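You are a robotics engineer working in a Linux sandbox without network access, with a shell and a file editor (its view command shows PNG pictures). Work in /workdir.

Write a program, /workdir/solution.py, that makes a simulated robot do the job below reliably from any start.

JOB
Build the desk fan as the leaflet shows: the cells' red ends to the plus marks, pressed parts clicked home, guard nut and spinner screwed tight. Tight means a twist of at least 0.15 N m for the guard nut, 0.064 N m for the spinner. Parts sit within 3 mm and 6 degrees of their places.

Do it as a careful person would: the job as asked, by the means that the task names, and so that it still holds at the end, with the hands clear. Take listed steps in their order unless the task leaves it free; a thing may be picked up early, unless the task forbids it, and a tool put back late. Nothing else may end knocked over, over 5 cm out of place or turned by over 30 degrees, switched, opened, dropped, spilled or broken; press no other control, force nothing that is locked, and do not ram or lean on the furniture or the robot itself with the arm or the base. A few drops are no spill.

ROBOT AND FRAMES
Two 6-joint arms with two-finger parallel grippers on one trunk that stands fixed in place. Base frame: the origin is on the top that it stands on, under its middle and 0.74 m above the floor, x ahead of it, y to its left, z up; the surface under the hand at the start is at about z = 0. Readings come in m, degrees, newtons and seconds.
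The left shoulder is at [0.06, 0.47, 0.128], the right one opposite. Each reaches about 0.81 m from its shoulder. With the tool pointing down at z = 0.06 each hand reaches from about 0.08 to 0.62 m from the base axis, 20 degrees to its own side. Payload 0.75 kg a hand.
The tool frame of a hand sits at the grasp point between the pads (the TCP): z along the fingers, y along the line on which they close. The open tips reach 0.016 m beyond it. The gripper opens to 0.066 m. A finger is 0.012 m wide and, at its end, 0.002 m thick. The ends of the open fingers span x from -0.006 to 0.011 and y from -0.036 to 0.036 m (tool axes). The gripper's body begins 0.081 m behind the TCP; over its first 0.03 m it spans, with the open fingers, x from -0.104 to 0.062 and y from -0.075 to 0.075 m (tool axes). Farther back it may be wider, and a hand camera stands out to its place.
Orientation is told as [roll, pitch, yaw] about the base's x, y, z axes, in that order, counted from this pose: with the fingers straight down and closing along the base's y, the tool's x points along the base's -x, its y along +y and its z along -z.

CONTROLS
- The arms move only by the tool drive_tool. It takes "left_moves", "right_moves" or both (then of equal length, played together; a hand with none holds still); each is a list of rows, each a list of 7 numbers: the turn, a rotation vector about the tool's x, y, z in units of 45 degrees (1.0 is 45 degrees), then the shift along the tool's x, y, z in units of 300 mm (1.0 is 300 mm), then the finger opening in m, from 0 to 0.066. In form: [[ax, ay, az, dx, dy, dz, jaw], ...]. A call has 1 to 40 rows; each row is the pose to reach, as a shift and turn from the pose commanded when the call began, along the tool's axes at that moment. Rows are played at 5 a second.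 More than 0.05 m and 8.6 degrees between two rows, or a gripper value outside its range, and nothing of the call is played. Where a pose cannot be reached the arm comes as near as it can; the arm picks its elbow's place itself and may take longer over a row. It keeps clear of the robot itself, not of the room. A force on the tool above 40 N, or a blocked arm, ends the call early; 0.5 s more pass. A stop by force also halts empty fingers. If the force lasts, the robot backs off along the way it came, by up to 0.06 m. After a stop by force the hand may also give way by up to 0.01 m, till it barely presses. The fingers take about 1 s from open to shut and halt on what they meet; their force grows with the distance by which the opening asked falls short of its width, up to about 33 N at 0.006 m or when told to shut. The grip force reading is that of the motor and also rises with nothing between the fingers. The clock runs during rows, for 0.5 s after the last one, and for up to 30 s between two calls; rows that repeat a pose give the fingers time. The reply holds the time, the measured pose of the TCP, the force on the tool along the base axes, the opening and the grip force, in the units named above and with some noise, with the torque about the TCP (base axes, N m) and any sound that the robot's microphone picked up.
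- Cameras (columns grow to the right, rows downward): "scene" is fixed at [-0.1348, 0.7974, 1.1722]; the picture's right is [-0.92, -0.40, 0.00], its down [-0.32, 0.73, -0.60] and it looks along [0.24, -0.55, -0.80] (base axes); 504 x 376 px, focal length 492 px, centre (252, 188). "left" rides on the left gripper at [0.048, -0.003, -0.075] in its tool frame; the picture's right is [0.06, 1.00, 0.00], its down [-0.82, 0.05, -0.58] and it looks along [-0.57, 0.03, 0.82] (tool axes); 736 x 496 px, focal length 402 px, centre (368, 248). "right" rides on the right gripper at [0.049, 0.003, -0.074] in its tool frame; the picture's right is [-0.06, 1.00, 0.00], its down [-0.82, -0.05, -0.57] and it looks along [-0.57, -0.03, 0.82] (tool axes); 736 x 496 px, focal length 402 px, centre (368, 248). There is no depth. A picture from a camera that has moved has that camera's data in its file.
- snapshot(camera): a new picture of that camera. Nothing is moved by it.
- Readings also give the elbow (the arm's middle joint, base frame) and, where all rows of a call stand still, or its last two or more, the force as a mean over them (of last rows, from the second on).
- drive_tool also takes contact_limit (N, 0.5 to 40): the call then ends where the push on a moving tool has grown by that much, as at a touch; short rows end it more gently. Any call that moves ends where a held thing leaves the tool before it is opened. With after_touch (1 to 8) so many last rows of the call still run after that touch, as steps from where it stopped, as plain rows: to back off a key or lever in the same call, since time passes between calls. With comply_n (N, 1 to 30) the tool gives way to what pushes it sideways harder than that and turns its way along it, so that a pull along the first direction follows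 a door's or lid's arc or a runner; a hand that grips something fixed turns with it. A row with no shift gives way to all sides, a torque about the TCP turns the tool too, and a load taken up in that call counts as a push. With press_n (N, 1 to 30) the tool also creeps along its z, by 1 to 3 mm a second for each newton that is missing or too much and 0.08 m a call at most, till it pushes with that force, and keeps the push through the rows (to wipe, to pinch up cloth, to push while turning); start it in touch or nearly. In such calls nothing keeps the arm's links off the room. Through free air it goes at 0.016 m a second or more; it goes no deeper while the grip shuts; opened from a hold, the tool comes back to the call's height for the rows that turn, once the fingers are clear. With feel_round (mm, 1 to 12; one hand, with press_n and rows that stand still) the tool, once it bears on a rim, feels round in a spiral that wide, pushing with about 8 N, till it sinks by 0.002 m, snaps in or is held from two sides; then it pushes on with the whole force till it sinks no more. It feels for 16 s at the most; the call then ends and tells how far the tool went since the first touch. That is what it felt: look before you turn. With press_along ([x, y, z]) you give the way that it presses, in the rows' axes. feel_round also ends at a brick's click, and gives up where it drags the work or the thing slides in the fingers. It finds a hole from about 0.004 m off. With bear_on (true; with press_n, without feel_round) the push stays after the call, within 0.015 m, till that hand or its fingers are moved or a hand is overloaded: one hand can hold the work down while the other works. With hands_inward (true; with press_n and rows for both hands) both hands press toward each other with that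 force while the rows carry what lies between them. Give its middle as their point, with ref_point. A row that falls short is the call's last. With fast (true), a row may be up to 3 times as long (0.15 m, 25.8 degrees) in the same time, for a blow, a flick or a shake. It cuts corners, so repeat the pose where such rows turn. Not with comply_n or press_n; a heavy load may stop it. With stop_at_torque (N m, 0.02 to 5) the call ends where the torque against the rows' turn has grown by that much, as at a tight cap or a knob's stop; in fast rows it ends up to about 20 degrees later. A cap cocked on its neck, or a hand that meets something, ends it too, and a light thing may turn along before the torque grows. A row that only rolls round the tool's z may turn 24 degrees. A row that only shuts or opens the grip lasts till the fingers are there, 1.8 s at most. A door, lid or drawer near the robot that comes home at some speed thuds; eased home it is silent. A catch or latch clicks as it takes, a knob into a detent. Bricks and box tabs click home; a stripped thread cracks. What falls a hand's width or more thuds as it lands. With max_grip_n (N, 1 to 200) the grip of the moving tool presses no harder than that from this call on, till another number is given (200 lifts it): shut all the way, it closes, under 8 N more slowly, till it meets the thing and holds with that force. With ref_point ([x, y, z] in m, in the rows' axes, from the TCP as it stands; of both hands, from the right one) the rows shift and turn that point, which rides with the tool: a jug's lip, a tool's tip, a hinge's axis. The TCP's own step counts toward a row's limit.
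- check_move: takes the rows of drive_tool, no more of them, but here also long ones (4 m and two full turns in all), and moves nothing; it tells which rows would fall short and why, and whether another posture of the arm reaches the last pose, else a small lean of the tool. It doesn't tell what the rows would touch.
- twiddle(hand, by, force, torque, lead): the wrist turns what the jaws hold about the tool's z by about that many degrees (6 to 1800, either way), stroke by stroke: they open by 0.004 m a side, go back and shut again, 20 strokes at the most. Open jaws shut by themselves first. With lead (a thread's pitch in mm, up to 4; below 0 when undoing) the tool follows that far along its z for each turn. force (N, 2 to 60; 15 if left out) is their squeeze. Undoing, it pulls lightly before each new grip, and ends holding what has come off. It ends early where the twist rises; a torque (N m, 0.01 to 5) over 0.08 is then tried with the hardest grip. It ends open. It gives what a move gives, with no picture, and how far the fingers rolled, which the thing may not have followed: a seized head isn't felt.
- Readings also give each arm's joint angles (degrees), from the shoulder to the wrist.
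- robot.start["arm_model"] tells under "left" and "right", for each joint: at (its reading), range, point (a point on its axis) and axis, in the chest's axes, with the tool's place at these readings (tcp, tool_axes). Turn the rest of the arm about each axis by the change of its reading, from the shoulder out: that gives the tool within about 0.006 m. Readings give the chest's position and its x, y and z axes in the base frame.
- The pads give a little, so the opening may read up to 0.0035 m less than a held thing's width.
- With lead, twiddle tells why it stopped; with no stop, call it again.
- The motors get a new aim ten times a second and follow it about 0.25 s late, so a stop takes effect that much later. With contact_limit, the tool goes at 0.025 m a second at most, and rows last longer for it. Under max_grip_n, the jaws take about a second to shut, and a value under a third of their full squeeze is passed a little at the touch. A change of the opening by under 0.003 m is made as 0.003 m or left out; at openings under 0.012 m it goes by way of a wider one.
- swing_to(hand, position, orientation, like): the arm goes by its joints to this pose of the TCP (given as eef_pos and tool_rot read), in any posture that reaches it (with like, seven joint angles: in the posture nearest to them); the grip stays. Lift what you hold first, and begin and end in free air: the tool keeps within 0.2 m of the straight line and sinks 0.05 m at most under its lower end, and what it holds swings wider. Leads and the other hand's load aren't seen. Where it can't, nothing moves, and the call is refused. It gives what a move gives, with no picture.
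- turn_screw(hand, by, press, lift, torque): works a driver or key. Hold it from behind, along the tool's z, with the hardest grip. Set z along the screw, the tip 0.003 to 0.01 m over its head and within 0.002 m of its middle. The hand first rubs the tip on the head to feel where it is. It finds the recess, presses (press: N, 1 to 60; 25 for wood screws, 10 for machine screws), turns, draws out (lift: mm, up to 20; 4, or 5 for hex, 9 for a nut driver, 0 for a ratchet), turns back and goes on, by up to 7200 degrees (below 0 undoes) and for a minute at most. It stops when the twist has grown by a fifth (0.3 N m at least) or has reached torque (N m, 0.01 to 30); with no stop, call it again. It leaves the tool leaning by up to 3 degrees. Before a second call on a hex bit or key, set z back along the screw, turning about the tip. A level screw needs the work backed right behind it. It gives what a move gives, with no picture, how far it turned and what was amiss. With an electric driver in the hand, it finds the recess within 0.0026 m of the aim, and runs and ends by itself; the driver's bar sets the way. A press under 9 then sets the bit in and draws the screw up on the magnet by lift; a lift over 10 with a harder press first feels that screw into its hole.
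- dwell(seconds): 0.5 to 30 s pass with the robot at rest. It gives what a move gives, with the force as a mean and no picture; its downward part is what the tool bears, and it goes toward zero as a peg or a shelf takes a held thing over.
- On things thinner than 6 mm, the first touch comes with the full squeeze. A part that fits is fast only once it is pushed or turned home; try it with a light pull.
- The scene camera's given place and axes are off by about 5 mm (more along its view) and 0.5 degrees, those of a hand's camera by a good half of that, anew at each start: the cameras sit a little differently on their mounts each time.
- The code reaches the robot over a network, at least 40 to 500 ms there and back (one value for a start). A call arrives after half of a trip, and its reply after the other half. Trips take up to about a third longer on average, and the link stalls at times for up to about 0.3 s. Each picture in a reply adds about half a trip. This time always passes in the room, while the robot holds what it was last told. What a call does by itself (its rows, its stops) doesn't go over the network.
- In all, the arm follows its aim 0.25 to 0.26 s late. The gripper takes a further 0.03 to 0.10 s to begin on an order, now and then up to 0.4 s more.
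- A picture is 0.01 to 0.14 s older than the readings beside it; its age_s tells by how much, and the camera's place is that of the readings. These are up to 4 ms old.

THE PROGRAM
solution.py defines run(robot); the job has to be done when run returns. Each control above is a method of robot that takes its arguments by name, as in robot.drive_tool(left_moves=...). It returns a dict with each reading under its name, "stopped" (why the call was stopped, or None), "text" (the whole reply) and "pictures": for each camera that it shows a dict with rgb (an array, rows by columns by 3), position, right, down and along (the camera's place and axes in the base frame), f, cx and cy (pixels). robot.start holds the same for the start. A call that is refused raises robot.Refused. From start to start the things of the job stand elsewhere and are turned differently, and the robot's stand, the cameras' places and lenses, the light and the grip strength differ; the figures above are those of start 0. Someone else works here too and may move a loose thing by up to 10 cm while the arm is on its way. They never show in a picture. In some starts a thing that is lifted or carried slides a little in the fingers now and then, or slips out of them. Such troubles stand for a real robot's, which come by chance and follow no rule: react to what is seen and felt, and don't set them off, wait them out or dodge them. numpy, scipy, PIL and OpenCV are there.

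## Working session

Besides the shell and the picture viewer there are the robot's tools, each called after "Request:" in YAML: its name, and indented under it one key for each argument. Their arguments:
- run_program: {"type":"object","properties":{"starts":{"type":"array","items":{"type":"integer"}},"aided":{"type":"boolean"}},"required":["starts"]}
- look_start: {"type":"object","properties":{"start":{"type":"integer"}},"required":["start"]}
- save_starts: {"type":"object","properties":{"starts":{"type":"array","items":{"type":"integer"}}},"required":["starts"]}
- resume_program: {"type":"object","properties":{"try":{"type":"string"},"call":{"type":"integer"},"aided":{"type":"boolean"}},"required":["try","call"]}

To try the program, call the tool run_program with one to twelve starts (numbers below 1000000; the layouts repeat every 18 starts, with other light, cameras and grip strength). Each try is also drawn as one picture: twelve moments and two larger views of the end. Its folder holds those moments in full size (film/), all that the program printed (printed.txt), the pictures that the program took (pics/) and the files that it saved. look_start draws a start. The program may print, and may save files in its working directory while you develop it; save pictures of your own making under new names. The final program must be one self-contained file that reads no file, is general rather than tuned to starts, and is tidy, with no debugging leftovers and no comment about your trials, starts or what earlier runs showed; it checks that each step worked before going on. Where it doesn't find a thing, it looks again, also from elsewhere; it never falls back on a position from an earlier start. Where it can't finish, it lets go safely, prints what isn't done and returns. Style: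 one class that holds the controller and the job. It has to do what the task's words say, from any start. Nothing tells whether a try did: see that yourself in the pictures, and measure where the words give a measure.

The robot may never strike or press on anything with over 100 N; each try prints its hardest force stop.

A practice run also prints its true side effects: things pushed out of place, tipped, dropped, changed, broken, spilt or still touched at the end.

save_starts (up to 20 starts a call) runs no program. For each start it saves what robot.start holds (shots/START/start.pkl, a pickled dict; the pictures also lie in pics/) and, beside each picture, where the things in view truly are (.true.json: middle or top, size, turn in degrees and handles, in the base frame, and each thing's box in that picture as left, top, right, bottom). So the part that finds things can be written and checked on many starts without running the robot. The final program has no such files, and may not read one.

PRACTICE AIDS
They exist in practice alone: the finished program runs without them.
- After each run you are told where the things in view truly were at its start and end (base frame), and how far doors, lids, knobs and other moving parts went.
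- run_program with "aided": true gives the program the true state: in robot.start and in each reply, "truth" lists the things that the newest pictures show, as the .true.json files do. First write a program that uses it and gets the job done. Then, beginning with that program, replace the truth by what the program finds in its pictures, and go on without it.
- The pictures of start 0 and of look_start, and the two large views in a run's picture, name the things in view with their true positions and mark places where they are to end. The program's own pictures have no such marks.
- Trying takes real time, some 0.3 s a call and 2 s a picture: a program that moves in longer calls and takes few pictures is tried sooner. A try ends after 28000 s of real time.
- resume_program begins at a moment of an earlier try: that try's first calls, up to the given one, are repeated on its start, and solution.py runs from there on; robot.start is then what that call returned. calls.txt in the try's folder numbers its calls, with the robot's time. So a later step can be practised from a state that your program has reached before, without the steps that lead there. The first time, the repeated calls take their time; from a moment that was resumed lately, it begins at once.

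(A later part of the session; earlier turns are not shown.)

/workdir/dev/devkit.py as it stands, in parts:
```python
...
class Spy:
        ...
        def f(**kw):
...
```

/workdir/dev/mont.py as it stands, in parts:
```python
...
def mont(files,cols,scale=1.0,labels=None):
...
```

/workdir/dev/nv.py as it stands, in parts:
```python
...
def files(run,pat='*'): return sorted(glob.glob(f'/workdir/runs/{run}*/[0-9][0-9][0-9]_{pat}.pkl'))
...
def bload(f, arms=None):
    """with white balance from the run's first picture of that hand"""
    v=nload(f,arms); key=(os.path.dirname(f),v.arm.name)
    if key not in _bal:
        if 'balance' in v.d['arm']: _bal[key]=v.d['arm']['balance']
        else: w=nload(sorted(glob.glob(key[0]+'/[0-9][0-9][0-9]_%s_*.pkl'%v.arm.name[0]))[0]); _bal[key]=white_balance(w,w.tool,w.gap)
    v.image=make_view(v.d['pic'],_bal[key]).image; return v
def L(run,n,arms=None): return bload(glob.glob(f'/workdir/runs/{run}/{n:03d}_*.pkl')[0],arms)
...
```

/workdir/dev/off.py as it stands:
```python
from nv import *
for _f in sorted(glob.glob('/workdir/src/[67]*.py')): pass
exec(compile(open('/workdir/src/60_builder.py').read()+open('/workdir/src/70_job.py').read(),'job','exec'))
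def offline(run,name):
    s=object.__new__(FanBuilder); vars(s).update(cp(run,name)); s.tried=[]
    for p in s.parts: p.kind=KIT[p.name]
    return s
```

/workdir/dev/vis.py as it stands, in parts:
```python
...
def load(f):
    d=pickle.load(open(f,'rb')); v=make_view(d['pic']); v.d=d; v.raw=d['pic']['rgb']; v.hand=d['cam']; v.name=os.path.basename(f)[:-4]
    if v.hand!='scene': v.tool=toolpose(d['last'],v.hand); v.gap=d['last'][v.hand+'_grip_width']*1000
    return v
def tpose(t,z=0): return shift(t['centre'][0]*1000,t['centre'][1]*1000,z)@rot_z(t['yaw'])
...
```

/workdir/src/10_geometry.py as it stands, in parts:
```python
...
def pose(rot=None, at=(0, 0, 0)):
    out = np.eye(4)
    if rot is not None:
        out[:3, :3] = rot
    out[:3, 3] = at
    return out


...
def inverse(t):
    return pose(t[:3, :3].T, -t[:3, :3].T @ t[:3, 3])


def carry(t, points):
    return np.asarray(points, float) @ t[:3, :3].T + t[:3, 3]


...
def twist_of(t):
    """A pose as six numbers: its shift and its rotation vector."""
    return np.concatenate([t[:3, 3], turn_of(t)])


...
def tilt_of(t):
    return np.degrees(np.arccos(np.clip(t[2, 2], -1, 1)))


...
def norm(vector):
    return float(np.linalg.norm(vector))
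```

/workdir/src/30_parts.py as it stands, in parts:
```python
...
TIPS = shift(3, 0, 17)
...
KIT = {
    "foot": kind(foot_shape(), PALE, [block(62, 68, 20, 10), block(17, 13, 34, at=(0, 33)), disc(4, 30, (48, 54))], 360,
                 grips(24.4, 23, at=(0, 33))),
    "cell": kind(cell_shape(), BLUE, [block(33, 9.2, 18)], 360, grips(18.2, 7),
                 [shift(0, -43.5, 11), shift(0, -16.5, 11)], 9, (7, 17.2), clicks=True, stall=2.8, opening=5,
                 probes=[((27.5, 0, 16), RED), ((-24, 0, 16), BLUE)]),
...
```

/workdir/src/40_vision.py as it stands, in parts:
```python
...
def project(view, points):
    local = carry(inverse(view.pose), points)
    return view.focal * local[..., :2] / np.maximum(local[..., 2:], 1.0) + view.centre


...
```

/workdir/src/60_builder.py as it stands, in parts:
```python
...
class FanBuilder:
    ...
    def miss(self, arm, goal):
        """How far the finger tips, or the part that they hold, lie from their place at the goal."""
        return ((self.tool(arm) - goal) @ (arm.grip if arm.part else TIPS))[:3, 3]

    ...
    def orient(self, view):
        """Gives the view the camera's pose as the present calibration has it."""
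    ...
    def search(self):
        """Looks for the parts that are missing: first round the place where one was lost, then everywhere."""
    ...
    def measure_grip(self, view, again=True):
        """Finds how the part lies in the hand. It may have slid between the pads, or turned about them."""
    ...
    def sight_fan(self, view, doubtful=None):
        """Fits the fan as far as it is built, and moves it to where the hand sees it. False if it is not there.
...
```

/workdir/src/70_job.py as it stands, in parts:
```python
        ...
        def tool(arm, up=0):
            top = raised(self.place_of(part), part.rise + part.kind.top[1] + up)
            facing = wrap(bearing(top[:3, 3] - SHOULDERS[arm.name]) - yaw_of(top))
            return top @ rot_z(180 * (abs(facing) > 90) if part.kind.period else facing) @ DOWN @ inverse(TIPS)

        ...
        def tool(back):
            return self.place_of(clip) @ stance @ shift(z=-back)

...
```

```bash
cd /workdir/runs; sed -n 1,48p 029_start260/dev.txt | cut -c1-170
```

```text
[0 t0 r0 p0] ===== survey
[28 t58 r224 p12] walls [398, 677] fixtures [[22, 1, 102, 48], [271, 208, 54, 78], [274, -61, 42, 36], [535, -123, 15, 18]]
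[28 t58 r224 p12] ===== place_foot
[28 t58 r225 p12] site [250.   5.] 180.0 ['cell']
[28 t58 r227 p12] choose cell [238.3  -4.6   0. ] right lean 0 gap 38 score 13.4 q [69. 35. 77.  0. 68. 59.]
[30 t94 r245 p13]   sight cell 0.88 0.93 245  [ 0.1 -0.5  0.3]
[32 t96 r248 p14]   sight cell 0.88 0.93 246  [ 0.5  0.  -0. ]
[39 t106 r256 p15]   held 0.87 197 [ 1.3  0.  -0.5 -0.   0.2 -0.1] gap 16.4
[41 t108 r261 p16]   held 0.84 197 [ 0.  -0.  -0.  -0.   0.1 -0. ] gap 16.4
[51 t122 r275 p17]   sight cell 0.90 0.94 246  [0.1 0.7 0.1]
[51 t122 r275 p17] choose foot [371.2  80.5   0. ] left lean 0 gap 44 score 13.5 q [-48.  30.  83.   0.  67. -45.]
[54 t131 r282 p18]   sight foot 0.97 0.96 500  [ 0.1 -0.   0. ]
[56 t133 r285 p19]   sight foot 0.89 0.84 500  [-0.2  0.3 -0.1]
[66 t146 r297 p20]   held 0.89 408 [ 0.1 -0.   0.   0.1 -0.1  0. ] gap 24.2
[68 t153 r308 p21]   held 0.86 408 [-0.  0.  0. -0. -0.  0.] gap 24.2
[77 t165 r320 p22]   sight foot 0.96 0.94 500  [ 0.3 -0.1 -0. ]
[79 t170 r325 p23]   sight foot 0.99 0.98 500  [-0.5  0.7 -0.1]
[81 t175 r329 p24]   sight foot 0.99 0.98 500  [-1.2 -0.2  0. ]
[83 t179 r333 p25]   sight foot 0.98 0.98 500  [-1.  -0.1  0.1]
[85 t188 r339 p26]   sight foot 0.99 0.99 500  [-0.5  0.2 -0. ]
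[88 t198 r347 p27]   sight foot 0.95 0.92 500  [-0.8  0.3  0.2]
[90 t203 r350 p28]   sight foot 0.96 0.95 500  [-1.   0.4  0.1]
[92 t207 r354 p29]   sight foot 0.98 0.98 500  [-1.   0.2  0.2]
[94 t215 r363 p30]   sight foot 0.94 0.94 500  [-0.5  0.1  0.2]
[94 t215 r363 p30] calib [-0.4  0.4 -0.5  2.6  2.  -2.1  3.9 -0.4  6.5  0.1 -0.  -0.2] [ 0.4 -0.2  0.1  0.9 -1.4 -1.   0.6  0.  -0.6  0.1  0.1  0. ] 3.84
[94 t215 r363 p30]   truth foot [0.252, 0.033] 179.0 []
[94 t215 r363 p30] ===== cell0
[94 t215 r363 p30] choose cell [180.  -79.9   0. ] right lean 0 gap 38 score 13.4 q [ 73.  20. 103.   0.  57.  63.]
[96 t222 r368 p31]   sight cell 0.88 0.94 246  [-0.5 -0.3 -0.1]
[98 t224 r372 p32]   sight cell 0.87 0.91 244  [-0.1  0.1 -0. ]
[107 t236 r382 p33]   held 0.83 199 [ 1.1  0.1 -0.4 -0.   0.1  0. ] gap 16.4
   SETBACK the cell cannot reach its place as it is held
[107 t236 r382 p33] RECOVER after the cell cannot reach its place as it is held
[110 t240 r387 p34]   held 0.84 199 [ 0.   0.  -0.  -0.   0.1  0. ] gap 16.4
[118 t252 r398 p35]   sight cell 0.88 0.93 246  [-0.  -0.3 -0.2]
[118 t252 r398 p35] choose cell [180.  -79.2   0. ] right lean 0 gap 38 score 13.4 q [ 73.  20. 103.   0.  57.  63.]
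[120 t254 r401 p36]   sight cell 0.89 0.94 246  [0.1 0.  0.1]
[122 t256 r403 p37]   sight cell 0.86 0.91 243  [-0. -0. -0.]
[131 t267 r412 p38]   held 0.82 201 [ 0.   0.   0.  -0.   0.1  0. ] gap 16.4
[133 t271 r417 p39]   fan  foot 0.99/350 [-0.   0.4  0.3  0.1]
[135 t274 r422 p40]   held 0.85 200 [-0.7 -0.   1.3  0.2 -1.1  0.2] gap 16.4
[135 t274 r422 p40]   fan  foot 0.87/350 [-0.2 -0.5 -0.3 -0. ]
[140 t280 r429 p41]   held 0.85 201 [ 0.   0.1  0.   0.   0.1 -0. ] gap 16.4
[140 t280 r429 p41]   fan  foot 0.87/350 [ 0.   0.1 -0.3 -0. ]
[153 t298 r452 p41]   push r 4 [-0.2 -0.1  0.8] F [ 7. 17.  8.] 10.6(1.8) t(1.5) 4.8(0.2) 3.2(0.6)
   #154 drive_tool {'heard': 'snap'}
[154 t299 r454 p41]   push r 7 [-0.2 -0.5 -1.1] F [ 2.  7. 10.] 
[157 t305 r459 p41]   truth foot [0.252, 0.033] 179.0 [('cell', 1, -45, 40, 0)]
```

```bash
cd /workdir/runs; f(){ sed -n "/===== $2/,/===== $3/p" 029_start$1/dev.txt | cut -c1-${4:-175}; }; f 252 cell1 lid0; f 252 clip0 cap0
```

```text
[107 t269 r407 p31] ===== cell1
[108 t269 r407 p31] choose cell [207.2 288.6   0. ] left lean 0 gap 38 score 13.6 q [-51.  -7. 142.   0.  46. -36.]
[111 t279 r414 p32]   sight cell 0.89 0.93 248  [ 1.   0.1 -0.1]
[113 t282 r417 p33]   sight cell 0.91 0.92 246  [ 0.4 -0.5 -0. ]
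[125 t301 r431 p34]   held 0.88 200 [ 0.   0.  -0.2  0.   0.2 -0. ] gap 16.4
[127 t304 r436 p35]   fan  foot 0.99/350 cell 0.77/160 [-0.7 -0.2  0.5 -0.1]
[129 t308 r440 p36]   held 0.81 200 [-0.1  0.   0.  -0.1  0.  -0. ] gap 16.4
[129 t308 r440 p36]   fan  foot 0.97/350 cell 0.78/180 [-0.5 -0.3 -0.1  0. ]
[133 t314 r449 p37]   held 0.78 200 [ 0.   0.   0.  -0.   0.2 -0. ] gap 16.4
[133 t314 r449 p37]   fan  foot 0.97/350 cell 0.78/166 [ 0.6  0.4  0.1 -0. ]
[148 t339 r476 p37]   push l 4 [-0.6 -0.5  4.1] F [-1. -2. 10.] 8.8(1.8) t(0.7) 6.2(1.2) t(0.6) 5.3(0.9)
[149 t341 r479 p37]   push l 7 [-0.5 -0.2  3.7] F [ 3. -5. 13.] 
[150 t343 r481 p37]   push l 11 [-0.7 -0.   2.8] F [ 4. -8. 20.] 
[151 t345 r483 p37]   push l 15 [-0.8 -0.   2.3] F [ 0.  0. 20.] 
[152 t347 r485 p37]   push l 19 [-0.7  0.1  1.4] F [ 5. -9. 22.] 
[153 t349 r488 p37]   push l 23 [-0.8  0.1 -0.5] F [  5. -11.  25.] 
[154 t351 r491 p37]   push l 27 [-1.1  0.2 -2.6] F [ 3. -9. 26.] 
[155 t351 r492 p38]   held 0.83 152 [-1.8  0.1 -1.3  0.2 -6.9 -0. ] gap 16.4
[159 t357 r499 p39]   fan  foot 0.96/350 cell 0.81/185 cell 0.99/181 [ 0.1 -0.3 -0.   0.1] miss cell [-0.1 -0.3  5.6  0.1  6.9  2.2] rise 0.0
[161 t362 r502 p40]   fan  foot 0.94/350 cell 0.87/246 cell 0.89/196 [-0.4  0.8  0.8 -0. ] miss cell [-0.3  0.2  3.6  0.1  5.5  0.6] rise 0.0
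   SETBACK the cell sits askew
[161 t362 r502 p40] RECOVER after the cell sits askew
[164 t366 r506 p41]   fan  foot 0.93/350 cell 0.91/240 ? 0.91/200 [ 0.  -0.4 -0.1  0.1] miss cell [-0.1  0.2  3.6  0.1  4.9 -0.1] rise 0.0
[166 t368 r508 p42]   fan  foot 0.94/350 cell 0.87/243 ? 0.97/196 [ 0.2  0.2 -0.1 -0.1] miss cell [ 0.1 -1.5  6.  -0.1  5.8  0.7] rise 0.0
[166 t368 r509 p42] choose cell [269.7  49.8  17. ] left lean 0 gap 23 score 7.8 q [-66.  27.  88.   6.  63. -69.]
[168 t373 r513 p43]   fan  foot 0.97/350 cell 0.86/248 ? 0.99/200 [-0.2  0.2 -0.4  0. ] miss cell [-0.6 -0.3  5.1  0.2  8.3  2.2] rise 0.0
[170 t376 r516 p44]   fan  foot 0.96/350 cell 0.75/182 ? 0.99/198 [ 0.3 -0.3 -0.  -0. ] miss cell [-2.1 -0.6  2.8  0.4 10.7  2.1] rise 0.0
[180 t391 r531 p45]   held 0.81 198 [ 0.2  0.2 -0.5  0.   0.1  0.2] gap 16.4
[182 t395 r537 p46]   held 0.83 200 [ 1.  -0.1 -1.7  0.   1.8 -0.3] gap 16.4
[191 t410 r552 p47]   sight cell 0.89 0.93 248  [-0.9 -0.6  0.1]
[191 t410 r552 p47] choose cell [401.4 120.6   0. ] left lean 0 gap 38 score 12.0 q [-46.  33.  81.   0.  66. 133.]
[193 t418 r558 p48]   sight cell 0.89 0.98 250  [ 0.8 -0.5 -0. ]
[195 t422 r562 p49]   sight cell 0.87 0.86 247  [-0.7 -0.1  0. ]
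[204 t435 r574 p50]   held 0.82 203 [-0.6  0.1  0.7  0.   0.1 -0. ] gap 16.4
[206 t439 r579 p51]   fan  foot 0.97/350 cell 0.66/137 [ 0.1 -0.5 -0.   0.1]
[208 t443 r583 p52]   held 0.76 204 [ 0.1 -0.  -0.   0.   0.   0.1] gap 16.4
[208 t443 r583 p52]   fan  foot 0.97/350 cell 0.78/152 [-0.1  0.2 -0.2 -0. ]
[211 t447 r589 p53]   held 0.75 204 [ 0.   0.  -0.  -0.   0.1  0.1] gap 16.4
[211 t447 r589 p53]   fan  foot 0.95/350 cell 0.63/145 [ 0.6  0.   0.2 -0.1]
[218 t460 r604 p53]   push l 4 [0.7 0.1 4.2] F [0. 1. 7.] 7.9(0.3) 6.1(0.2) 5.3(0.9)
[219 t462 r607 p53]   push l 7 [0.4 0.3 2. ] F [ 4. -6. 10.] 
   #220 drive_tool {'heard': 'snap'}
[220 t464 r609 p53]   push l 11 [ 0.4  0.8 -0.4] F [ 4. -4. 11.] 
[223 t470 r615 p53]   truth foot [0.269, 0.036] -179.0 [('cell', -1, -17, 38, 0), ('cell', 0, -43, 20, 0)]
[223 t470 r615 p53] ===== lid0
[883 t1855 r1827 p130] ===== clip0
[883 t1855 r1827 p130] choose clip [ 244.3 -145.2    0. ] right lean 0 gap 35 score 13.0 q [ 60.  15. 112.   0.  53. 100.]
[885 t1861 r1831 p131]   sight clip 0.78 1.00 125  [-0.7  0.2  0. ]
[887 t1864 r1833 p132]   sight clip 0.81 1.00 129  [-0. -0. -0.]
[896 t1878 r1841 p133]   held 0.81 68 [ 0.3  0.2 -0.3  0.   0.1 -0. ] gap 13.6
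[898 t1887 r1851 p134]   fan  foot 0.57/214 lid 0.28/81 knob 0.64/154 yoke 0.56/171 pod 0.49/65 back  0.71/309 front 0.77/350 [ 0.4 -0.1 -0.1  0.2]
[900 t1892 r1855 p135]   held 0.72 69 [-0.  0. -0.  0. -0.  0.] gap 13.6
[900 t1892 r1856 p135]   fan  foot 0.33/105 knob 0.64/70 back  0.63/304 front 0.72/350 [ 0.3 -0.  -0.1 -0. ]
[908 t1904 r1867 p136]   held 0.68 68 [-0.  0. -0. -0. -0.  0.] gap 13.6
[908 t1904 r1867 p136]   fan  foot 0.31/110 lid 0.25/28 knob 0.76/76 back  0.61/265 front 0.71/350 [ 0.   0.4 -0.  -0. ]
[918 t1921 r1884 p136]   push r 2 [-0.4 -0.1  7.9] F [2. 7. 8.] 10.7(1.1) t(0.7) 9.3(1.6)
[919 t1923 r1886 p136]   push r 3 [-0.2  0.1  7.4] F [ 4. 13. 14.] 
   SETBACK the clip does not go in
[921 t1927 r1891 p136] RECOVER after the clip does not go in
[925 t1939 r1900 p137]   held 0.84 68 [ 0.1 -0.   0.   0.   0.  -0. ] gap 13.6
[935 t1956 r1910 p138]   sight clip 0.87 1.00 127  [ 0.2  0.1 -0. ]
[935 t1956 r1910 p138] choose clip [ 240.2 -140.2    0. ] right lean 0 gap 35 score 12.8 q [ 61.  15. 112.   0.  53. 121.]
[937 t1959 r1913 p139]   sight clip 0.86 1.00 127  [-0.1  0.2 -0. ]
[939 t1962 r1915 p140]   sight clip 0.00 0.00 128 BAD [-0.  0.  0.]
[939 t1962 r1915 p140]   sight clip 0.00 0.00 124 BAD [-29.4   0.4   0. ]
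[939 t1962 r1915 p140]   sight clip 0.00 0.00 124 BAD [-29.4   0.4   0. ]
   SETBACK the clip is not where it was
[939 t1962 r1915 p140] RECOVER after the clip is not where it was
[943 t1972 r1921 p141] stock ['clip'] [('clip', array([ 323., -107.,    0.]))]
[943 t1972 r1921 p141] choose clip [ 322.6 -106.7    0. ] right lean 10 gap 35 score 10.9 q [49. 29. 89. 10. 66. 65.]
[945 t1979 r1925 p142]   sight clip 0.82 1.00 98  [-1.  -1.4  0. ]
[947 t1982 r1927 p143]   sight clip 0.79 1.00 101  [-0.4  0.   0. ]
[958 t1999 r1937 p144]   held 0.83 64 [-0.   0.   0.   0.1  0.   0. ] gap 13.6
[960 t2008 r1946 p145]   fan  foot 0.47/240 lid 0.42/118 knob 0.66/140 yoke 0.50/109 back  0.72/304 prope 0.22/23 front 0.78/350 [-0.4 -0.5  0.5 -0.1]
[962 t2012 r1950 p146]   held 0.94 64 [-0.1 -0.  -0.   0.  -0.   0. ] gap 13.6
[962 t2012 r1951 p146]   fan  foot 0.89/162 lid 0.30/79 knob 0.78/130 yoke 0.26/34 pod 0.29/24 back  0.56/304 front 0.68/350 [ 0.6  1.2 -0.7  0. ]
[967 t2020 r1958 p147]   held 0.86 64 [-0. -0.  0.  0. -0.  0.] gap 13.6
[967 t2020 r1959 p147]   fan  foot 0.88/150 lid 0.17/83 knob 0.84/130 yoke 0.61/33 pod 0.33/27 back  0.59/269 front 0.69/350 [-0.3 -1.3  0.1 -0. ]
[981 t2043 r1983 p147]   push r 2 [ 0.  -0.2  2.3] F [0. 3. 4.] 8.6(1.3) t(1.0) 5.3(0.5) 3.3(0.2)
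[982 t2045 r1986 p147]   push r 3 [-0.1 -0.1  1.9] F [1. 1. 8.] 
[986 t2051 r1995 p148]   fan  foot 0.92/169 lid 0.27/90 knob 0.62/130 yoke 0.40/50 pod 0.08/39 back  0.53/308 front 0.67/350 clip 0.58/93 [-0.3  0.2  0.5  0.1] miss clip [-0. 
[986 t2051 r1995 p148]   fan  foot 0.92/169 lid 0.26/90 knob 0.62/130 yoke 0.40/50 pod 0.08/39 back  0.52/308 front 0.67/350 clip 0.58/93 [ 0.  0. -0. -0.] miss clip [ 0.   0.
[986 t2051 r1996 p148]   fan  foot 0.92/169 lid 0.26/90 knob 0.62/130 yoke 0.38/50 pod 0.08/39 back  0.53/308 front 0.67/350 clip 0.58/91 [ 0. -0. -0.  0.] miss clip [-0.1  0.
[986 t2051 r1996 p148]   fan  foot 0.92/169 lid 0.29/90 knob 0.62/130 yoke 0.40/50 pod 0.08/39 back  0.52/307 front 0.67/350 clip 0.57/91 [-0.  0.  0. -0.] miss clip [ 0.1  0.
[986 t2051 r1997 p148]   fan  foot 0.92/169 lid 0.28/90 knob 0.62/130 yoke 0.40/50 pod 0.10/39 back  0.55/292 front 0.67/350 clip 0.58/93 [-0.  0.  0.  0.] miss clip [-0.1  0.
[986 t2051 r1997 p148]   fan  foot 0.92/169 lid 0.29/90 knob 0.62/130 yoke 0.38/50 pod 0.08/39 back  0.53/308 front 0.67/350 clip 0.58/91 [ 0. -0. -0. -0.] miss clip [-0.1  0.
[986 t2051 r1997 p148]   fan  foot 0.92/169 lid 0.28/90 knob 0.62/130 yoke 0.40/50 pod 0.08/39 back  0.53/307 front 0.67/350 clip 0.58/93 [-0.  0.  0.  0.] miss clip [-0.1  0.
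[986 t2051 r1998 p148]   fan  foot 0.92/169 lid 0.28/90 knob 0.62/130 yoke 0.40/50 pod 0.08/39 back  0.53/308 front 0.67/350 clip 0.58/93 [-0.  0.  0. -0.] miss clip [-0.   0.
[986 t2051 r1998 p148]   fan  foot 0.92/169 lid 0.27/90 knob 0.62/130 yoke 0.38/50 pod 0.08/39 back  0.53/308 front 0.66/350 clip 0.59/93 [ 0.  0. -0. -0.] miss clip [-0.   0.
[986 t2051 r1999 p148]   fan  foot 0.92/169 lid 0.27/90 knob 0.62/130 yoke 0.38/50 pod 0.08/39 back  0.52/308 front 0.67/350 clip 0.58/93 [ 0. -0. -0.  0.] miss clip [ 0.   0.
[988 t2060 r2005 p149]   fan  foot 0.99/160 lid 0.82/28 knob 0.77/181 yoke 0.45/134 back  0.63/279 prope 0.23/61 spinn 0.78/18 front 0.77/350 clip 0.78/131 [-0.5 -0.2  0.4 -0.
[988 t2060 r2005 p149] pinch 1
[992 t2077 r2015 p150]   fan  foot 0.97/159 knob 0.88/160 yoke 0.72/65 pod 0.78/114 back  0.78/269 nut 0.48/52 spinn 0.90/67 front 0.71/313 clip 0.82/80 [ 1.   1.1 -0.8 -0.4]
[994 t2082 r2017 p150]   trim [ 1.4  1.  -2.1] [ 0.4  0.4 -0.5] q [-91.  17. 136. 139.  69. 108.] sag [ 0.2 -0.9 -0.3 -0.1  0.5  0.1]
[995 t2084 r2018 p150]   trim [ 0.4  0.4 -0.5] [ 0.3  0.4 -0.4] q [-91.  17. 136. 140.  69. 108.] sag [ 0.1 -0.8 -0.4 -0.1  0.6  0.1]
[996 t2084 r2019 p151]   fan  foot 0.97/130 knob 0.89/163 yoke 0.73/41 pod 0.61/57 back  0.65/258 spinn 0.75/64 front 0.70/321 clip 0.86/78 [-0.2  0.2 -0.1 -0. ]
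[998 t2088 r2021 p151]   trim [-1.6  1.  -0.1] [-1.1 -0.1  1.6] q [-89.  18. 133. 142.  67. 108.] sag [ 0.3 -0.6 -0.6 -0.   0.6  0.2]
[999 t2089 r2021 p151]   trim [-1.1 -0.1  1.6] [ 0.3 -0.3  0.8] q [-88.  18. 133. 142.  66. 107.] sag [ 0.3 -0.6 -0.5 -0.1  0.5  0.3]
[1000 t2091 r2022 p151]   trim [ 0.3 -0.3  0.8] [ 0.4 -0.3  0.8] q [-88.  18. 133. 142.  66. 107.] sag [ 0.2 -0.6 -0.5 -0.3  0.4  0.3]
[1001 t2092 r2023 p151]   trim [ 0.4 -0.3  0.8] [-0.1  1.  -0.1] q [-89.  18. 133. 141.  66. 107.] sag [ 0.4 -0.6 -0.5  0.2  0.4  0.3]
[1002 t2094 r2023 p151]   trim [-0.1  1.  -0.1] [ 0.2 -0.5  0.1] q [-89.  18. 133. 141.  66. 107.] sag [ 0.4 -0.6 -0.4  0.2  0.5  0.3]
   #1003 drive_tool {'heard': 'snap'}
[1003 t2100 r2034 p151]   jaw 22.0 moved [ 0.2 -0.4  0.4] F [-2.  2. -0.] 32.5
[1005 t2104 r2039 p151]   jaw 46.2 moved [-0.  -0.1  0. ] F [-2.  1. -0.] 0.0
[1006 t2106 r2040 p151] pinched 0
[1006 t2106 r2040 p151]   truth foot [0.271, 0.03] 178.0 [('front guard', 0, 32, 145, 0), ('clip', 77, 32, 137, 147)]
[1006 t2106 r2040 p151] ===== clip1
[1006 t2106 r2041 p151] choose clip [465.5   8.5   0. ] left lean 20 gap 35 score 8.2 q [-50.  46.  61.   4.  54. -11.]
[1009 t2119 r2049 p152]   sight clip 0.82 1.00 129  [-0.9  0.2  0. ]
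[1011 t2121 r2050 p153]   sight clip 0.82 1.00 123  [-0.2  0.4  0. ]
[1020 t2135 r2059 p154]   held 0.92 63 [-0.1  0.   0.8 -0.   0.   0. ] gap 13.6
[1022 t2140 r2064 p155]   fan  back  0.83/284 front 0.86/350 [-1.8 -0.7  0.   0.6]
[1024 t2145 r2069 p156]   held 0.92 64 [ 0.1  0.   0.  -0.   0.   0. ] gap 13.6
[1024 t2145 r2069 p156]   fan  back  0.76/223 front 0.84/350 [-0.4 -0.2 -0.6 -0.2]
[1030 t2154 r2076 p157]   held 0.92 64 [ 0. -0.  0. -0.  0.  0.] gap 13.6
[1030 t2154 r2076 p157]   fan  back  0.75/232 front 0.84/350 [ 0.5 -0.2  0.6 -0.1]
[1038 t2168 r2090 p157]   push l 2 [-0.2 -0.2  1.6] F [-3.  5.  7.] 1.7(0.2) 1.6(0.1) 1.9(0.3)
[1039 t2170 r2093 p157]   push l 3 [-0.2 -0.1  1.5] F [0. 1. 9.] 
[1043 t2176 r2100 p158]   fan  back  0.78/104 front 0.90/271 clip 0.69/130 [-0.1  0.2  0.1  0.1] miss clip [-0.3  0.3 -0.2 -0.1 -0.5 -0. ] rise 2.2
[1043 t2176 r2100 p158] pinch 1
[1045 t2186 r2107 p159]   fan  foot 0.93/187 yoke 0.71/58 pod 0.83/86 back  0.73/278 spinn 0.63/60 front 0.71/314 clip 0.55/75 [ 1.2 -0.2 -0.1 -0.3]
[1047 t2191 r2109 p159]   trim [ 1.2 -0.7  0.1] [ 0.3 -0.1  0.5] q [ -34.   44.   80.  -91.   89. -146.] sag [ 0.3 -1.3 -0.4 -0.2  0.  -0. ]
[1048 t2191 r2111 p160]   fan  foot 0.99/112 pod 0.48/31 back  0.66/239 spinn 0.72/61 front 0.66/316 clip 0.61/76 [0.  0.2 0.1 0.3]
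[1050 t2196 r2113 p160]   trim [-0.5 -0.6 -1. ] [-0.9 -0.1 -0.3] q [ -37.   44.   80.  -92.   87. -145.] sag [ 0.4 -1.3 -0.4 -0.3  0.1 -0. ]
[1051 t2197 r2114 p160]   trim [-0.9 -0.1 -0.3] [-0.7 -0.  -0.1] q [ -37.   44.   80.  -92.   87. -145.] sag [ 0.4 -1.3 -0.4 -0.3  0.1 -0.1]
[1052 t2199 r2114 p160]   trim [-0.7 -0.  -0.1] [ 0.3 -0.3  0.6] q [ -37.   45.   80.  -92.   87. -145.] sag [ 0.4 -1.3 -0.2 -0.4  0.   0.1]
   #1053 drive_tool {'heard': 'snap'}
[1053 t2205 r2127 p160]   jaw 22.0 moved [ 0.1 -0.1 -0.6] F [-2.  1. -0.] 32.4
[1055 t2208 r2133 p160]   jaw 46.2 moved [ 0.5 -0.1  0.8] F [-2.  1.  0.] 0.0
[1056 t2211 r2134 p160] pinched 0
[1056 t2211 r2134 p160]   truth foot [0.271, 0.03] 178.0 [('clip', 77, 32, 135, 147), ('clip', -76, 32, 137, 2)]
[1056 t2211 r2134 p160] ===== cap0
```

```bash
cd /workdir/dev; cat pushstat.py; python pushstat.py 028 029 | cut -c1-220 | grep -E "^(cell|lid|knob)|cell" | head -60
```

```text
import re,sys,glob,collections
out=collections.defaultdict(list)
for f in sorted(sum([glob.glob(f'/workdir/runs/{r}*/dev.txt') for r in sys.argv[1:]],[])):
    name=None; cur=None
    for l in open(f):
        m=re.search(r'===== (\D+)',l)
        if m: name=m.group(1).strip(); cur=None
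        if 'choose' in l or 'held' in l or 'press' in l: 
            if cur: cur=None
        m=re.search(r'push [lr] (\d+) \[ *(\S+) +(\S+) +(\S+) *\]',l)
        if m:
            if cur is None: cur=[f.split('/')[-2].split('t')[-1]]; out[name].append(cur)
            cur.append('%.1f'%float(m.group(4)))
        if cur and 'snap' in l: cur.append('*')
        if cur and 'SETBACK' in l: cur.append('FAIL')
for k,v in out.items():
    print(k); print('   '+' | '.join(c[0]+': '+' '.join(c[1:]) for c in v))
cell
lid
knob
```

```bash
cd /workdir/dev; python pushstat.py 028 029 | head -14
```

```text
cell
   226: 3.9 * 0.5 | 226: 6.4 4.4 * 1.6 | 229: 7.1 6.8 6.3 5.3 4.6 3.1 1.8 FAIL | 229: 5.1 4.3 1.6 * -0.1 | 229: 5.9 3.4 * 1.2 | 231: 3.9 * 1.8 | 231: 4.6 2.3 * -0.6 | 239: 5.0 2.6 * 1.1 | 239: 4.7 * 1.6 | 241: 6.5 5.3 * 1.8 | 241: 7.2 7.0 6.4 5.2 4.5 3.3 1.4 FAIL | 252: 11.5 4.7 * -1.1 | 252: 4.1 3.7 2.8 2.3 1.4 -0.5 -2.6 | 252: 4.2 2.0 * -0.4 | 253: 7.5 3.8 1.4 0.9 -0.1 -2.2 -6.6 | 258: 5.5 3.8 * 1.3 | 258: 5.4 2.8 * 0.8 | 260: 0.8 * -1.1 | 261: 5.6 5.4 4.7 | 261: 6.1 5.0 4.0 | 261: 4.2 1.7 * -0.2 | 261: 2.5 0.0 * -2.1 | 264: 3.7 2.0 * -1.0 | 264: 2.8 1.5 * -1.1 | 266: 3.4 2.0 * 0.2 | 266: 3.6 * 1.4 | 269: 3.5 1.6 * -0.6 | 269: 3.0 * 0.6
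lid
   226: -0.6 | 229: 1.5 * -0.5 | 231: 0.7 * -0.8 | 239: 2.7 2.1 -0.1 * -0.8 | 252: 1.3 * -0.5 | 258: 2.8 * 1.4 | 261: 2.7 0.9 * -0.5 | 264: 1.0 -0.1 * -1.2 | 266: 1.2 0.9 * -0.1 | 269: 0.5 * -0.6
knob
   226: -0.4 -0.5 * -1.5 | 229: 4.9 -0.1 * -1.0 | 231: 2.3 0.3 * -0.9 | 239: -0.3 -0.8 * -1.6 | 252: 0.9 * -0.9 | 258: 3.5 3.4 * 2.4 | 261: 0.3 * -0.9 | 264: 3.2 0.0 * -1.1 | 266: 5.0 2.3 * 1.3 | 269: 1.4 * 1.3
yoke
   226: 6.1 1.8 -0.4 -0.6 * -1.5 | 229: 1.6 -0.3 -0.8 -1.0 * -2.3 | 231: 1.0 0.1 -0.3 * -1.4 | 239: 9.4 0.8 -0.7 -0.7 * -2.0 | 252: 0.2 -0.3 -0.4 -0.6 * -1.5 | 258: 1.4 1.3 1.2 1.2 * 0.0 | 261: 6.2 0.7 -0.2 * -1.1 | 264: -0.2 -0.6 -0.9 -1.0 * -2.5 | 266: 11.1 4.1 1.0 * 0.2 | 269: 6.9 4.6 -0.9 -1.0 * -1.9
pod
   226: 0.4 0.3 0.5 * -0.6 | 229: 6.5 0.4 -0.2 -0.3 * -1.3 | 231: 4.9 0.7 -0.3 * -1.0 | 239: 17.2 13.6 10.4 FAIL | 239: 15.7 12.2 12.0 FAIL | 239: 3.1 -0.3 -0.5 * -1.2 | 252: 0.4 0.2 -0.1 * -0.9 | 258: 1.5 1.5 1.5 1.5 * 0.6 | 261: 0.8 0.5 0.4 * -0.7 | 264: 1.0 -0.1 -0.3 -0.4 * -1.2 | 266: 6.4 1.4 1.1 1.1 * 0.3 | 269: -0.2 -0.2 -0.3 * -1.1
backguard
   226: -0.2 -0.4 -1.5 | 229: -0.0 -1.4 -2.5 | 231: -0.2 -1.4 -2.6 | 239: -1.5 -1.7 -2.1 | 252: -0.2 -0.4 -0.7 | 258: 1.3 1.0 0.6 | 261: 3.9 2.5 0.5 FAIL | 261: -1.1 -1.5 -2.1 | 264: -0.4 -0.7 -1.2 | 266: 2.0 0.8 -0.0 | 269: -0.3 -1.1 -2.3
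nut
   226: 6.5 6.5 6.4 | 229: 6.5 6.5 6.5 | 231: 11.2 9.2 8.9 | 239: 6.4 6.3 6.3 | 252: 7.1 7.1 7.1 | 258: 8.6 8.6 8.6 | 261: 7.6 7.6 7.5 FAIL | 264: 8.3 7.1 7.1 | 266: 8.2 8.2 8.2 | 269: 15.6 14.1 11.7 FAIL | 269: 7.0 6.8 6.8
```

```bash
cd /workdir/dev; cat t52.py; python - <<'E'
import pickle,glob
d=pickle.load(open(glob.glob('/workdir/runs/029_start252/037_*')[0],'rb'))
for t in d['truth']: print(t)
E
```

```text
from off import *
# error of believed held pose (relative to believed foot) vs truth at the line-up pictures
import collections
acc=collections.defaultdict(list)
for d in sorted(glob.glob('/workdir/runs/02[48]_*')):
    fs=sorted(glob.glob(d+'/[0-9][0-9][0-9]_*.pkl')); X=[pickle.load(open(f,'rb')) for f in fs]
    for x in X: x.pop('pic')
    for f,x,y in zip(fs,X,X[1:]):
        if not x.get('held') or not x.get('fan') : continue
        T=x['truth']; ft=[t for t in T if t['name']=='weighted foot']
        if not ft: continue
        a=SimpleNamespace(**x['arm']); tool=forward(a.name,x['joints']+a.offsets[:6]); P=tool@a.grip
        Fb=[p[2] for p in x['parts'] if p[0]=='foot'][0]
        rel=inverse(Fb)@P
        if rel[2,3]>KIT[x['held']].seats[0][2,3]+KIT[x['held']].entry+13 or min(norm((rel-s)[:2,3]) for s in KIT[x['held']].seats)>8: continue
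        c=[t for t in T if TRUE.get(t['name'])==x['held']]
        if not c: continue
        c=min(c,key=lambda t:norm(1000*np.array(t['centre'])[:2]-P[:2,3])); tr=carry(inverse(tpose(ft[0])),1000*np.array(c['centre']))
        e=tr-rel[:3,3]; acc[x['held']].append(np.r_[e,c.get('tilt',0),tilt_of(rel)])
        if x['held']=='cell': print(d[-3:],f[-20:-4],'true-believed',e,'tilt',c.get('tilt',0),'bel',twist_of(rel)[3:],'camera at foot x',np.sign(carry(inverse(Fb),carry(tool,(50,0,0)))[0]-rel[0,3]))
for k,v in acc.items(): print(k,len(v),np.mean(v,0),np.std(v,0))
{'name': 'weighted foot', 'centre': [0.269, 0.036, 0.017], 'size': [0.124, 0.136, 0.034], 'yaw': -179.0, 'tilt': 0, 'foot_top_z': [0.0, 0.034]}
{'name': 'back guard', 'centre': [0.401, 0.257, 0.022], 'size': [0.17, 0.132, 0.045], 'yaw': -91.0, 'tilt': 0, 'foot_top_z': [0.0, 0.045]}
{'name': 'three-blade propeller', 'centre': [0.319, 0.436, 0.01], 'size': [0.109, 0.104, 0.02], 'yaw': 154.0, 'tilt': 0, 'foot_top_z': [0.0, 0.02]}
{'name': 'front guard', 'centre': [0.393, -0.105, 0.021], 'size': [0.171, 0.132, 0.042], 'yaw': -86.0, 'tilt': 0, 'foot_top_z': [0.0, 0.042]}
{'name': 'long cell', 'centre': [0.27, 0.052, 0.037], 'size': [0.065, 0.018, 0.018], 'yaw': -179.0, 'tilt': 0, 'foot_top_z': [0.028, 0.046]}
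{'name': 'long cell', 'centre': [0.269, 0.079, 0.02], 'size': [0.065, 0.018, 0.018], 'yaw': -179.0, 'tilt': 1, 'foot_top_z': [0.01, 0.029]}
{'name': 'battery lid', 'centre': [0.15, 0.124, 0.009], 'size': [0.08, 0.059, 0.019], 'yaw': 155.0, 'tilt': 0, 'foot_top_z': [0.0, 0.019]}
{'name': 'speed knob', 'centre': [0.216, 0.339, 0.007], 'size': [0.022, 0.022, 0.014], 'yaw': 164.0, 'tilt': 0, 'foot_top_z': [0.0, 0.014]}
{'name': 'yoke', 'centre': [0.155, -0.051, 0.029], 'size': [0.07, 0.022, 0.059], 'yaw': -52.0, 'tilt': 0, 'foot_top_z': [0.0, 0.059]}
{'name': 'motor pod', 'centre': [0.209, -0.362, 0.044], 'size': [0.074, 0.052, 0.088], 'yaw': 18.0, 'tilt': 0, 'foot_top_z': [0.0, 0.088]}
{'name': 'guard nut', 'centre': [0.131, -0.199, 0.006], 'size': [0.038, 0.038, 0.011], 'yaw': -144.0, 'tilt': 0, 'foot_top_z': [0.0, 0.011]}
{'name': 'spinner', 'centre': [0.121, -0.275, 0.008], 'size': [0.022, 0.022, 0.016], 'yaw': 92.0, 'tilt': 0, 'foot_top_z': [0.0, 0.016]}
{'name': 'rim clip', 'centre': [0.465, 0.015, 0.007], 'size': [0.015, 0.015, 0.014], 'yaw': 144.0, 'tilt': 0, 'foot_top_z': [0.0, 0.014]}
{'name': 'centre cap', 'centre': [0.42, -0.284, 0.005], 'size': [0.038, 0.038, 0.01], 'yaw': 126.0, 'tilt': 0, 'foot_top_z': [0.0, 0.01]}
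{'name': 'yoke rest', 'centre': [0.275, -0.065, 0.006], 'size': [0.048, 0.04, 0.012], 'yaw': -90.0, 'tilt': 0, 'foot_top_z': [0.0, 0.012]}
{'name': 'long cell rest', 'centre': [0.275, 0.205, 0.004], 'size': [0.057, 0.08, 0.008], 'yaw': -90.0, 'tilt': 0, 'foot_top_z': [0.0, 0.008]}
```

```bash
cd /workdir/dev; cat > t60.py <<'E'
from off import *
import re
rows=[]
for d in sorted(glob.glob('/workdir/runs/02[89]_*')):
    lines=open(d+'/dev.txt').read().split('\n'); tag=None
    for i,l in enumerate(lines):
        m=re.search(r'===== (\S+)',l)
        if m: tag=m.group(1)
        m=re.search(r'p(\d+)\]   push ([lr]) 4 \[ *(\S+) +(\S+) +(\S+) *\]',l)
        if m and tag.startswith('cell'):
            n=int(m.group(1)); miss=np.array([float(m.group(k)) for k in (3,4,5)]); j=i
            ok=False; last=miss
            while 'push' in lines[j] or 'heard' in lines[j]:
                ok|='snap' in lines[j]; j+=1
            v=L(d.split('/')[-1],n); s=offline(d.split('/')[-1],tag)
            arm=v.arm; P=[SimpleNamespace(name=p[0],kind=KIT[p[0]],pose=p[2],seat=p[3],rise=p[4],f=p[1]) for p in v.d['parts']]
            s.fan=sorted([p for p in P if p.f=='fitted'],key=lambda p:p.name!='foot'); arm.part=SimpleNamespace(kind=KIT['cell'],name='cell')
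            s.orient(v); f=s.measure_grip(v); s.sight_fan(v)
            rel=inverse(s.fan[0].pose)@v.tool@arm.grip
            T=v.d['truth']; ft=[t for t in T if t['name']=='weighted foot'][0]
            c=max([t for t in T if t['name']=='long cell'],key=lambda t:t['centre'][2]); tr=carry(inverse(tpose(ft)),1000*np.array(c['centre']))
            cam=np.sign(carry(inverse(s.fan[0].pose),v.pose[:3,3])[0]-rel[0,3])
            mid=carry(rel,(-0.5,0,9))
            print(d[-3:],n,arm.name[0],'ok ' if ok else 'JAM','cam%+d'%cam,'err',tr-mid,'tilt',c['tilt'],c['foot_top_z'],'aim x %.1f'%(s.fan[0].pose[:3,:3].T@miss)[0],'h %.1f'%miss[2],'grip',(inverse(TIPS)@arm.grip)[:3,3],'%.1f'%(180-tilt_of(arm.grip)),'%.2f'%f.share, 'bel tilt',twist_of(rel)[3:])
E
OMP_NUM_THREADS=1 python t60.py
```

```text
226 40 r ok  cam+1 err [-0.13 -0.94  1.54] tilt 1 [0.027, 0.046] aim x -0.4 h 3.9 grip [-0.97  0.08  9.48] 1.4 0.87 bel tilt [ 0.05 -0.01  0.37]
226 45 l ok  cam-1 err [ 0.79  0.49 -0.15] tilt 3 [0.027, 0.047] aim x -0.3 h 6.4 grip [-0.56  0.01  6.79] 0.5 0.65 bel tilt [-0.05 -0.29  0.19]
229 35 l JAM cam-1 err [ 0.19  0.63 -0.07] tilt 2 [0.028, 0.047] aim x -1.0 h 7.1 grip [ 0.86 -0.11  6.69] 1.5 0.75 bel tilt [ 0.21 -0.06  0.39]
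229 42 l ok  cam+1 err [ 1.63 -0.05  1.61] tilt 2 [0.029, 0.049] aim x -0.5 h 5.1 grip [2.63 0.12 6.1 ] 1.6 0.79 bel tilt [0.02 0.03 0.18]
229 47 l ok  cam+1 err [ 0.6  -0.33 -0.04] tilt 1 [0.027, 0.046] aim x 0.3 h 5.9 grip [0.37 0.03 7.64] 0.3 0.80 bel tilt [0.27 0.25 0.03]
231 37 l ok  cam-1 err [ 1.12  0.27 -0.03] tilt 1 [0.027, 0.046] aim x -0.7 h 3.9 grip [-0.24 -0.07  7.47] 0.7 0.74 bel tilt [ 0.16 -0.02  0.47]
231 42 l ok  cam+1 err [ 1.09 -0.15  1.16] tilt 0 [0.029, 0.047] aim x -0.4 h 4.6 grip [-0.6   0.28  8.02] 1.0 0.80 bel tilt [ 0.05  1.23 -0.39]
239 35 l ok  cam-1 err [ 0.61 -0.14  0.01] tilt 1 [0.029, 0.047] aim x -0.4 h 5.0 grip [-0.26 -0.04  8.13] 0.6 0.75 bel tilt [0.25 0.07 0.32]
239 42 l ok  cam-1 err [ 0.36 -0.13 -0.31] tilt 1 [0.027, 0.046] aim x -0.0 h 4.7 grip [-4.25  0.22  7.21] 31.5 0.92 bel tilt [-0.37 -0.3  -0.01]
241 46 l ok  cam-1 err [ 0.73 -0.83 -0.47] tilt 1 [0.029, 0.048] aim x -0.6 h 6.5 grip [-0.34  0.01  9.14] 0.8 0.80 bel tilt [-0.18 -0.31  0.29]
241 51 l JAM cam-1 err [ 0.47 -0.04 -0.02] tilt 2 [0.027, 0.046] aim x -0.7 h 7.2 grip [ 0.2  -0.02  6.16] 0.8 0.80 bel tilt [-0.2  -0.2   0.15]
252 31 r ok  cam-1 err [0.47 0.29 0.01] tilt 0 [0.029, 0.047] aim x -0.3 h 11.5 grip [-0.07  0.16  6.81] 0.5 0.69 bel tilt [-0.21  0.08  0.33]
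252 37 l JAM cam+1 err [-0.36  0.81 -0.53] tilt 0 [0.028, 0.046] aim x 0.6 h 4.1 grip [-0.37  0.03  7.38] 0.4 0.78 bel tilt [ 0.05 -0.2  -0.07]
252 53 l ok  cam-1 err [ 0.32 -0.08 -0.02] tilt 23 [0.026, 0.049] aim x -0.7 h 4.2 grip [-0.64  0.08  7.59] 0.5 0.75 bel tilt [-0.31  0.08 -0.23]
253 39 r JAM cam-1 err [ 0.5  -0.63  0.13] tilt 42 [0.027, 0.052] aim x 0.5 h 7.5 grip [ 0.17 -0.09  8.49] 0.2 0.66 bel tilt [-0.21 -0.1   0.34]
258 31 l ok  cam-1 err [ 0.67 -0.05 -0.61] tilt 0 [0.026, 0.044] aim x 0.4 h 5.5 grip [-2.05 -0.08  6.3 ] 19.8 0.96 bel tilt [-0.43 -0.16  0.08]
258 37 l ok  cam+1 err [ 0.09 -0.6   0.43] tilt 0 [0.028, 0.046] aim x 0.6 h 5.4 grip [-0.61  0.19  8.82] 0.4 0.79 bel tilt [-0.17 -0.01 -0.33]
260 41 r ok  cam+1 err [ 0.53 -0.66  0.95] tilt 1 [0.031, 0.049] aim x 0.2 h 0.8 grip [-0.62  0.07  8.9 ] 0.9 0.85 bel tilt [ 0.21 -0.24 -0.07]
261 35 l JAM cam+1 err [-0.38 -0.05 -0.28] tilt 1 [0.029, 0.047] aim x 0.4 h 5.6 grip [-0.8  0.1  6.3] 0.1 0.79 bel tilt [ 0.1  -0.4   0.16]
261 44 l JAM cam+1 err [ 0.07  0.29 -0.52] tilt 2 [0.028, 0.046] aim x 0.6 h 6.1 grip [-0.95  0.13  6.09] 0.1 0.78 bel tilt [ 0.11 -0.39  0.02]
261 53 l ok  cam-1 err [0.87 0.23 0.16] tilt 0 [0.029, 0.047] aim x -0.6 h 4.2 grip [ 0.36 -0.06  6.84] 0.1 0.73 bel tilt [-0.41 -0.04 -0.37]
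261 59 l ok  cam+1 err [ 0.55 -0.34  0.7 ] tilt 0 [0.027, 0.045] aim x -0.1 h 2.5 grip [-0.97  0.26  7.45] 1.2 0.82 bel tilt [ 0.11  0.96 -0.12]
264 43 l ok  cam+1 err [ 1.16 -0.49  0.17] tilt 1 [0.029, 0.047] aim x 0.3 h 3.7 grip [1.06 0.04 7.79] 0.5 0.79 bel tilt [-0.24 -0.22 -0.2 ]
264 49 l ok  cam-1 err [ 0.18  0.06 -0.35] tilt 2 [0.029, 0.047] aim x -0.5 h 2.8 grip [ 0.31 -0.2   8.42] 0.1 0.72 bel tilt [-0.03  0.26  0.03]
266 36 l ok  cam-1 err [ 0.12 -0.02 -0.23] tilt 1 [0.029, 0.047] aim x -0.7 h 3.4 grip [-0.22 -0.04  7.13] 0.1 0.77 bel tilt [-0.18  0.31  0.26]
266 42 r ok  cam-1 err [ 0.94 -0.31  0.22] tilt 0 [0.028, 0.046] aim x -0.1 h 3.6 grip [ 0.64 -0.1   7.62] 0.1 0.72 bel tilt [-0.18  0.27  0.03]
269 36 l ok  cam+1 err [-0.21 -0.05 -0.07] tilt 3 [0.029, 0.049] aim x 0.3 h 3.5 grip [0.06 0.15 8.61] 0.2 0.88 bel tilt [-0.17  0.26 -0.19]
269 42 l ok  cam+1 err [-0.17 -0.75 -0.32] tilt 1 [0.028, 0.046] aim x 0.7 h 3.0 grip [-0.21  0.08  9.45] 0.4 0.84 bel tilt [-0.57  0.05  0.08]
```

```bash
cd /workdir/dev; cat > t61.py <<'E'
from nv import *
ims=[];names=[]
for run in sys.argv[1:]:
  for f in files(run,'*place_foot')[-8:]:
    v=bload(f); F=[p[2] for p in v.d['parts'] if p[0]=='foot'][0]
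    for x in (-33,33):
        c=project(v,carry(F,(x,-30,15))).ravel(); dist=norm(v.pose[:3,3]-carry(F,(x,-30,15)))
        look=carry(inverse(F),v.pose[:3,3])-(x,-30,15)
        if look[0]*x>-20*33: continue
        r=int(402*30/dist); x0,y0=int(c[0]-r),int(c[1]-r)
        if x0<0 or y0<0 or x0+2*r>736 or y0+2*r>496: continue
        ims.append(cv2.resize(np.ascontiguousarray(v.raw[y0:y0+2*r,x0:x0+2*r,::-1]),(400,400),interpolation=cv2.INTER_CUBIC)); names.append('%s end%+d %s'%(v.name[:5],x,look.round()))
print(len(ims))
cv2.imwrite('/workdir/dev/m1.png',mont(ims[:12],4,1,names[:12]))
E
OMP_NUM_THREADS=1 python t61.py 029_start252 029_start266
```

```text
16
```

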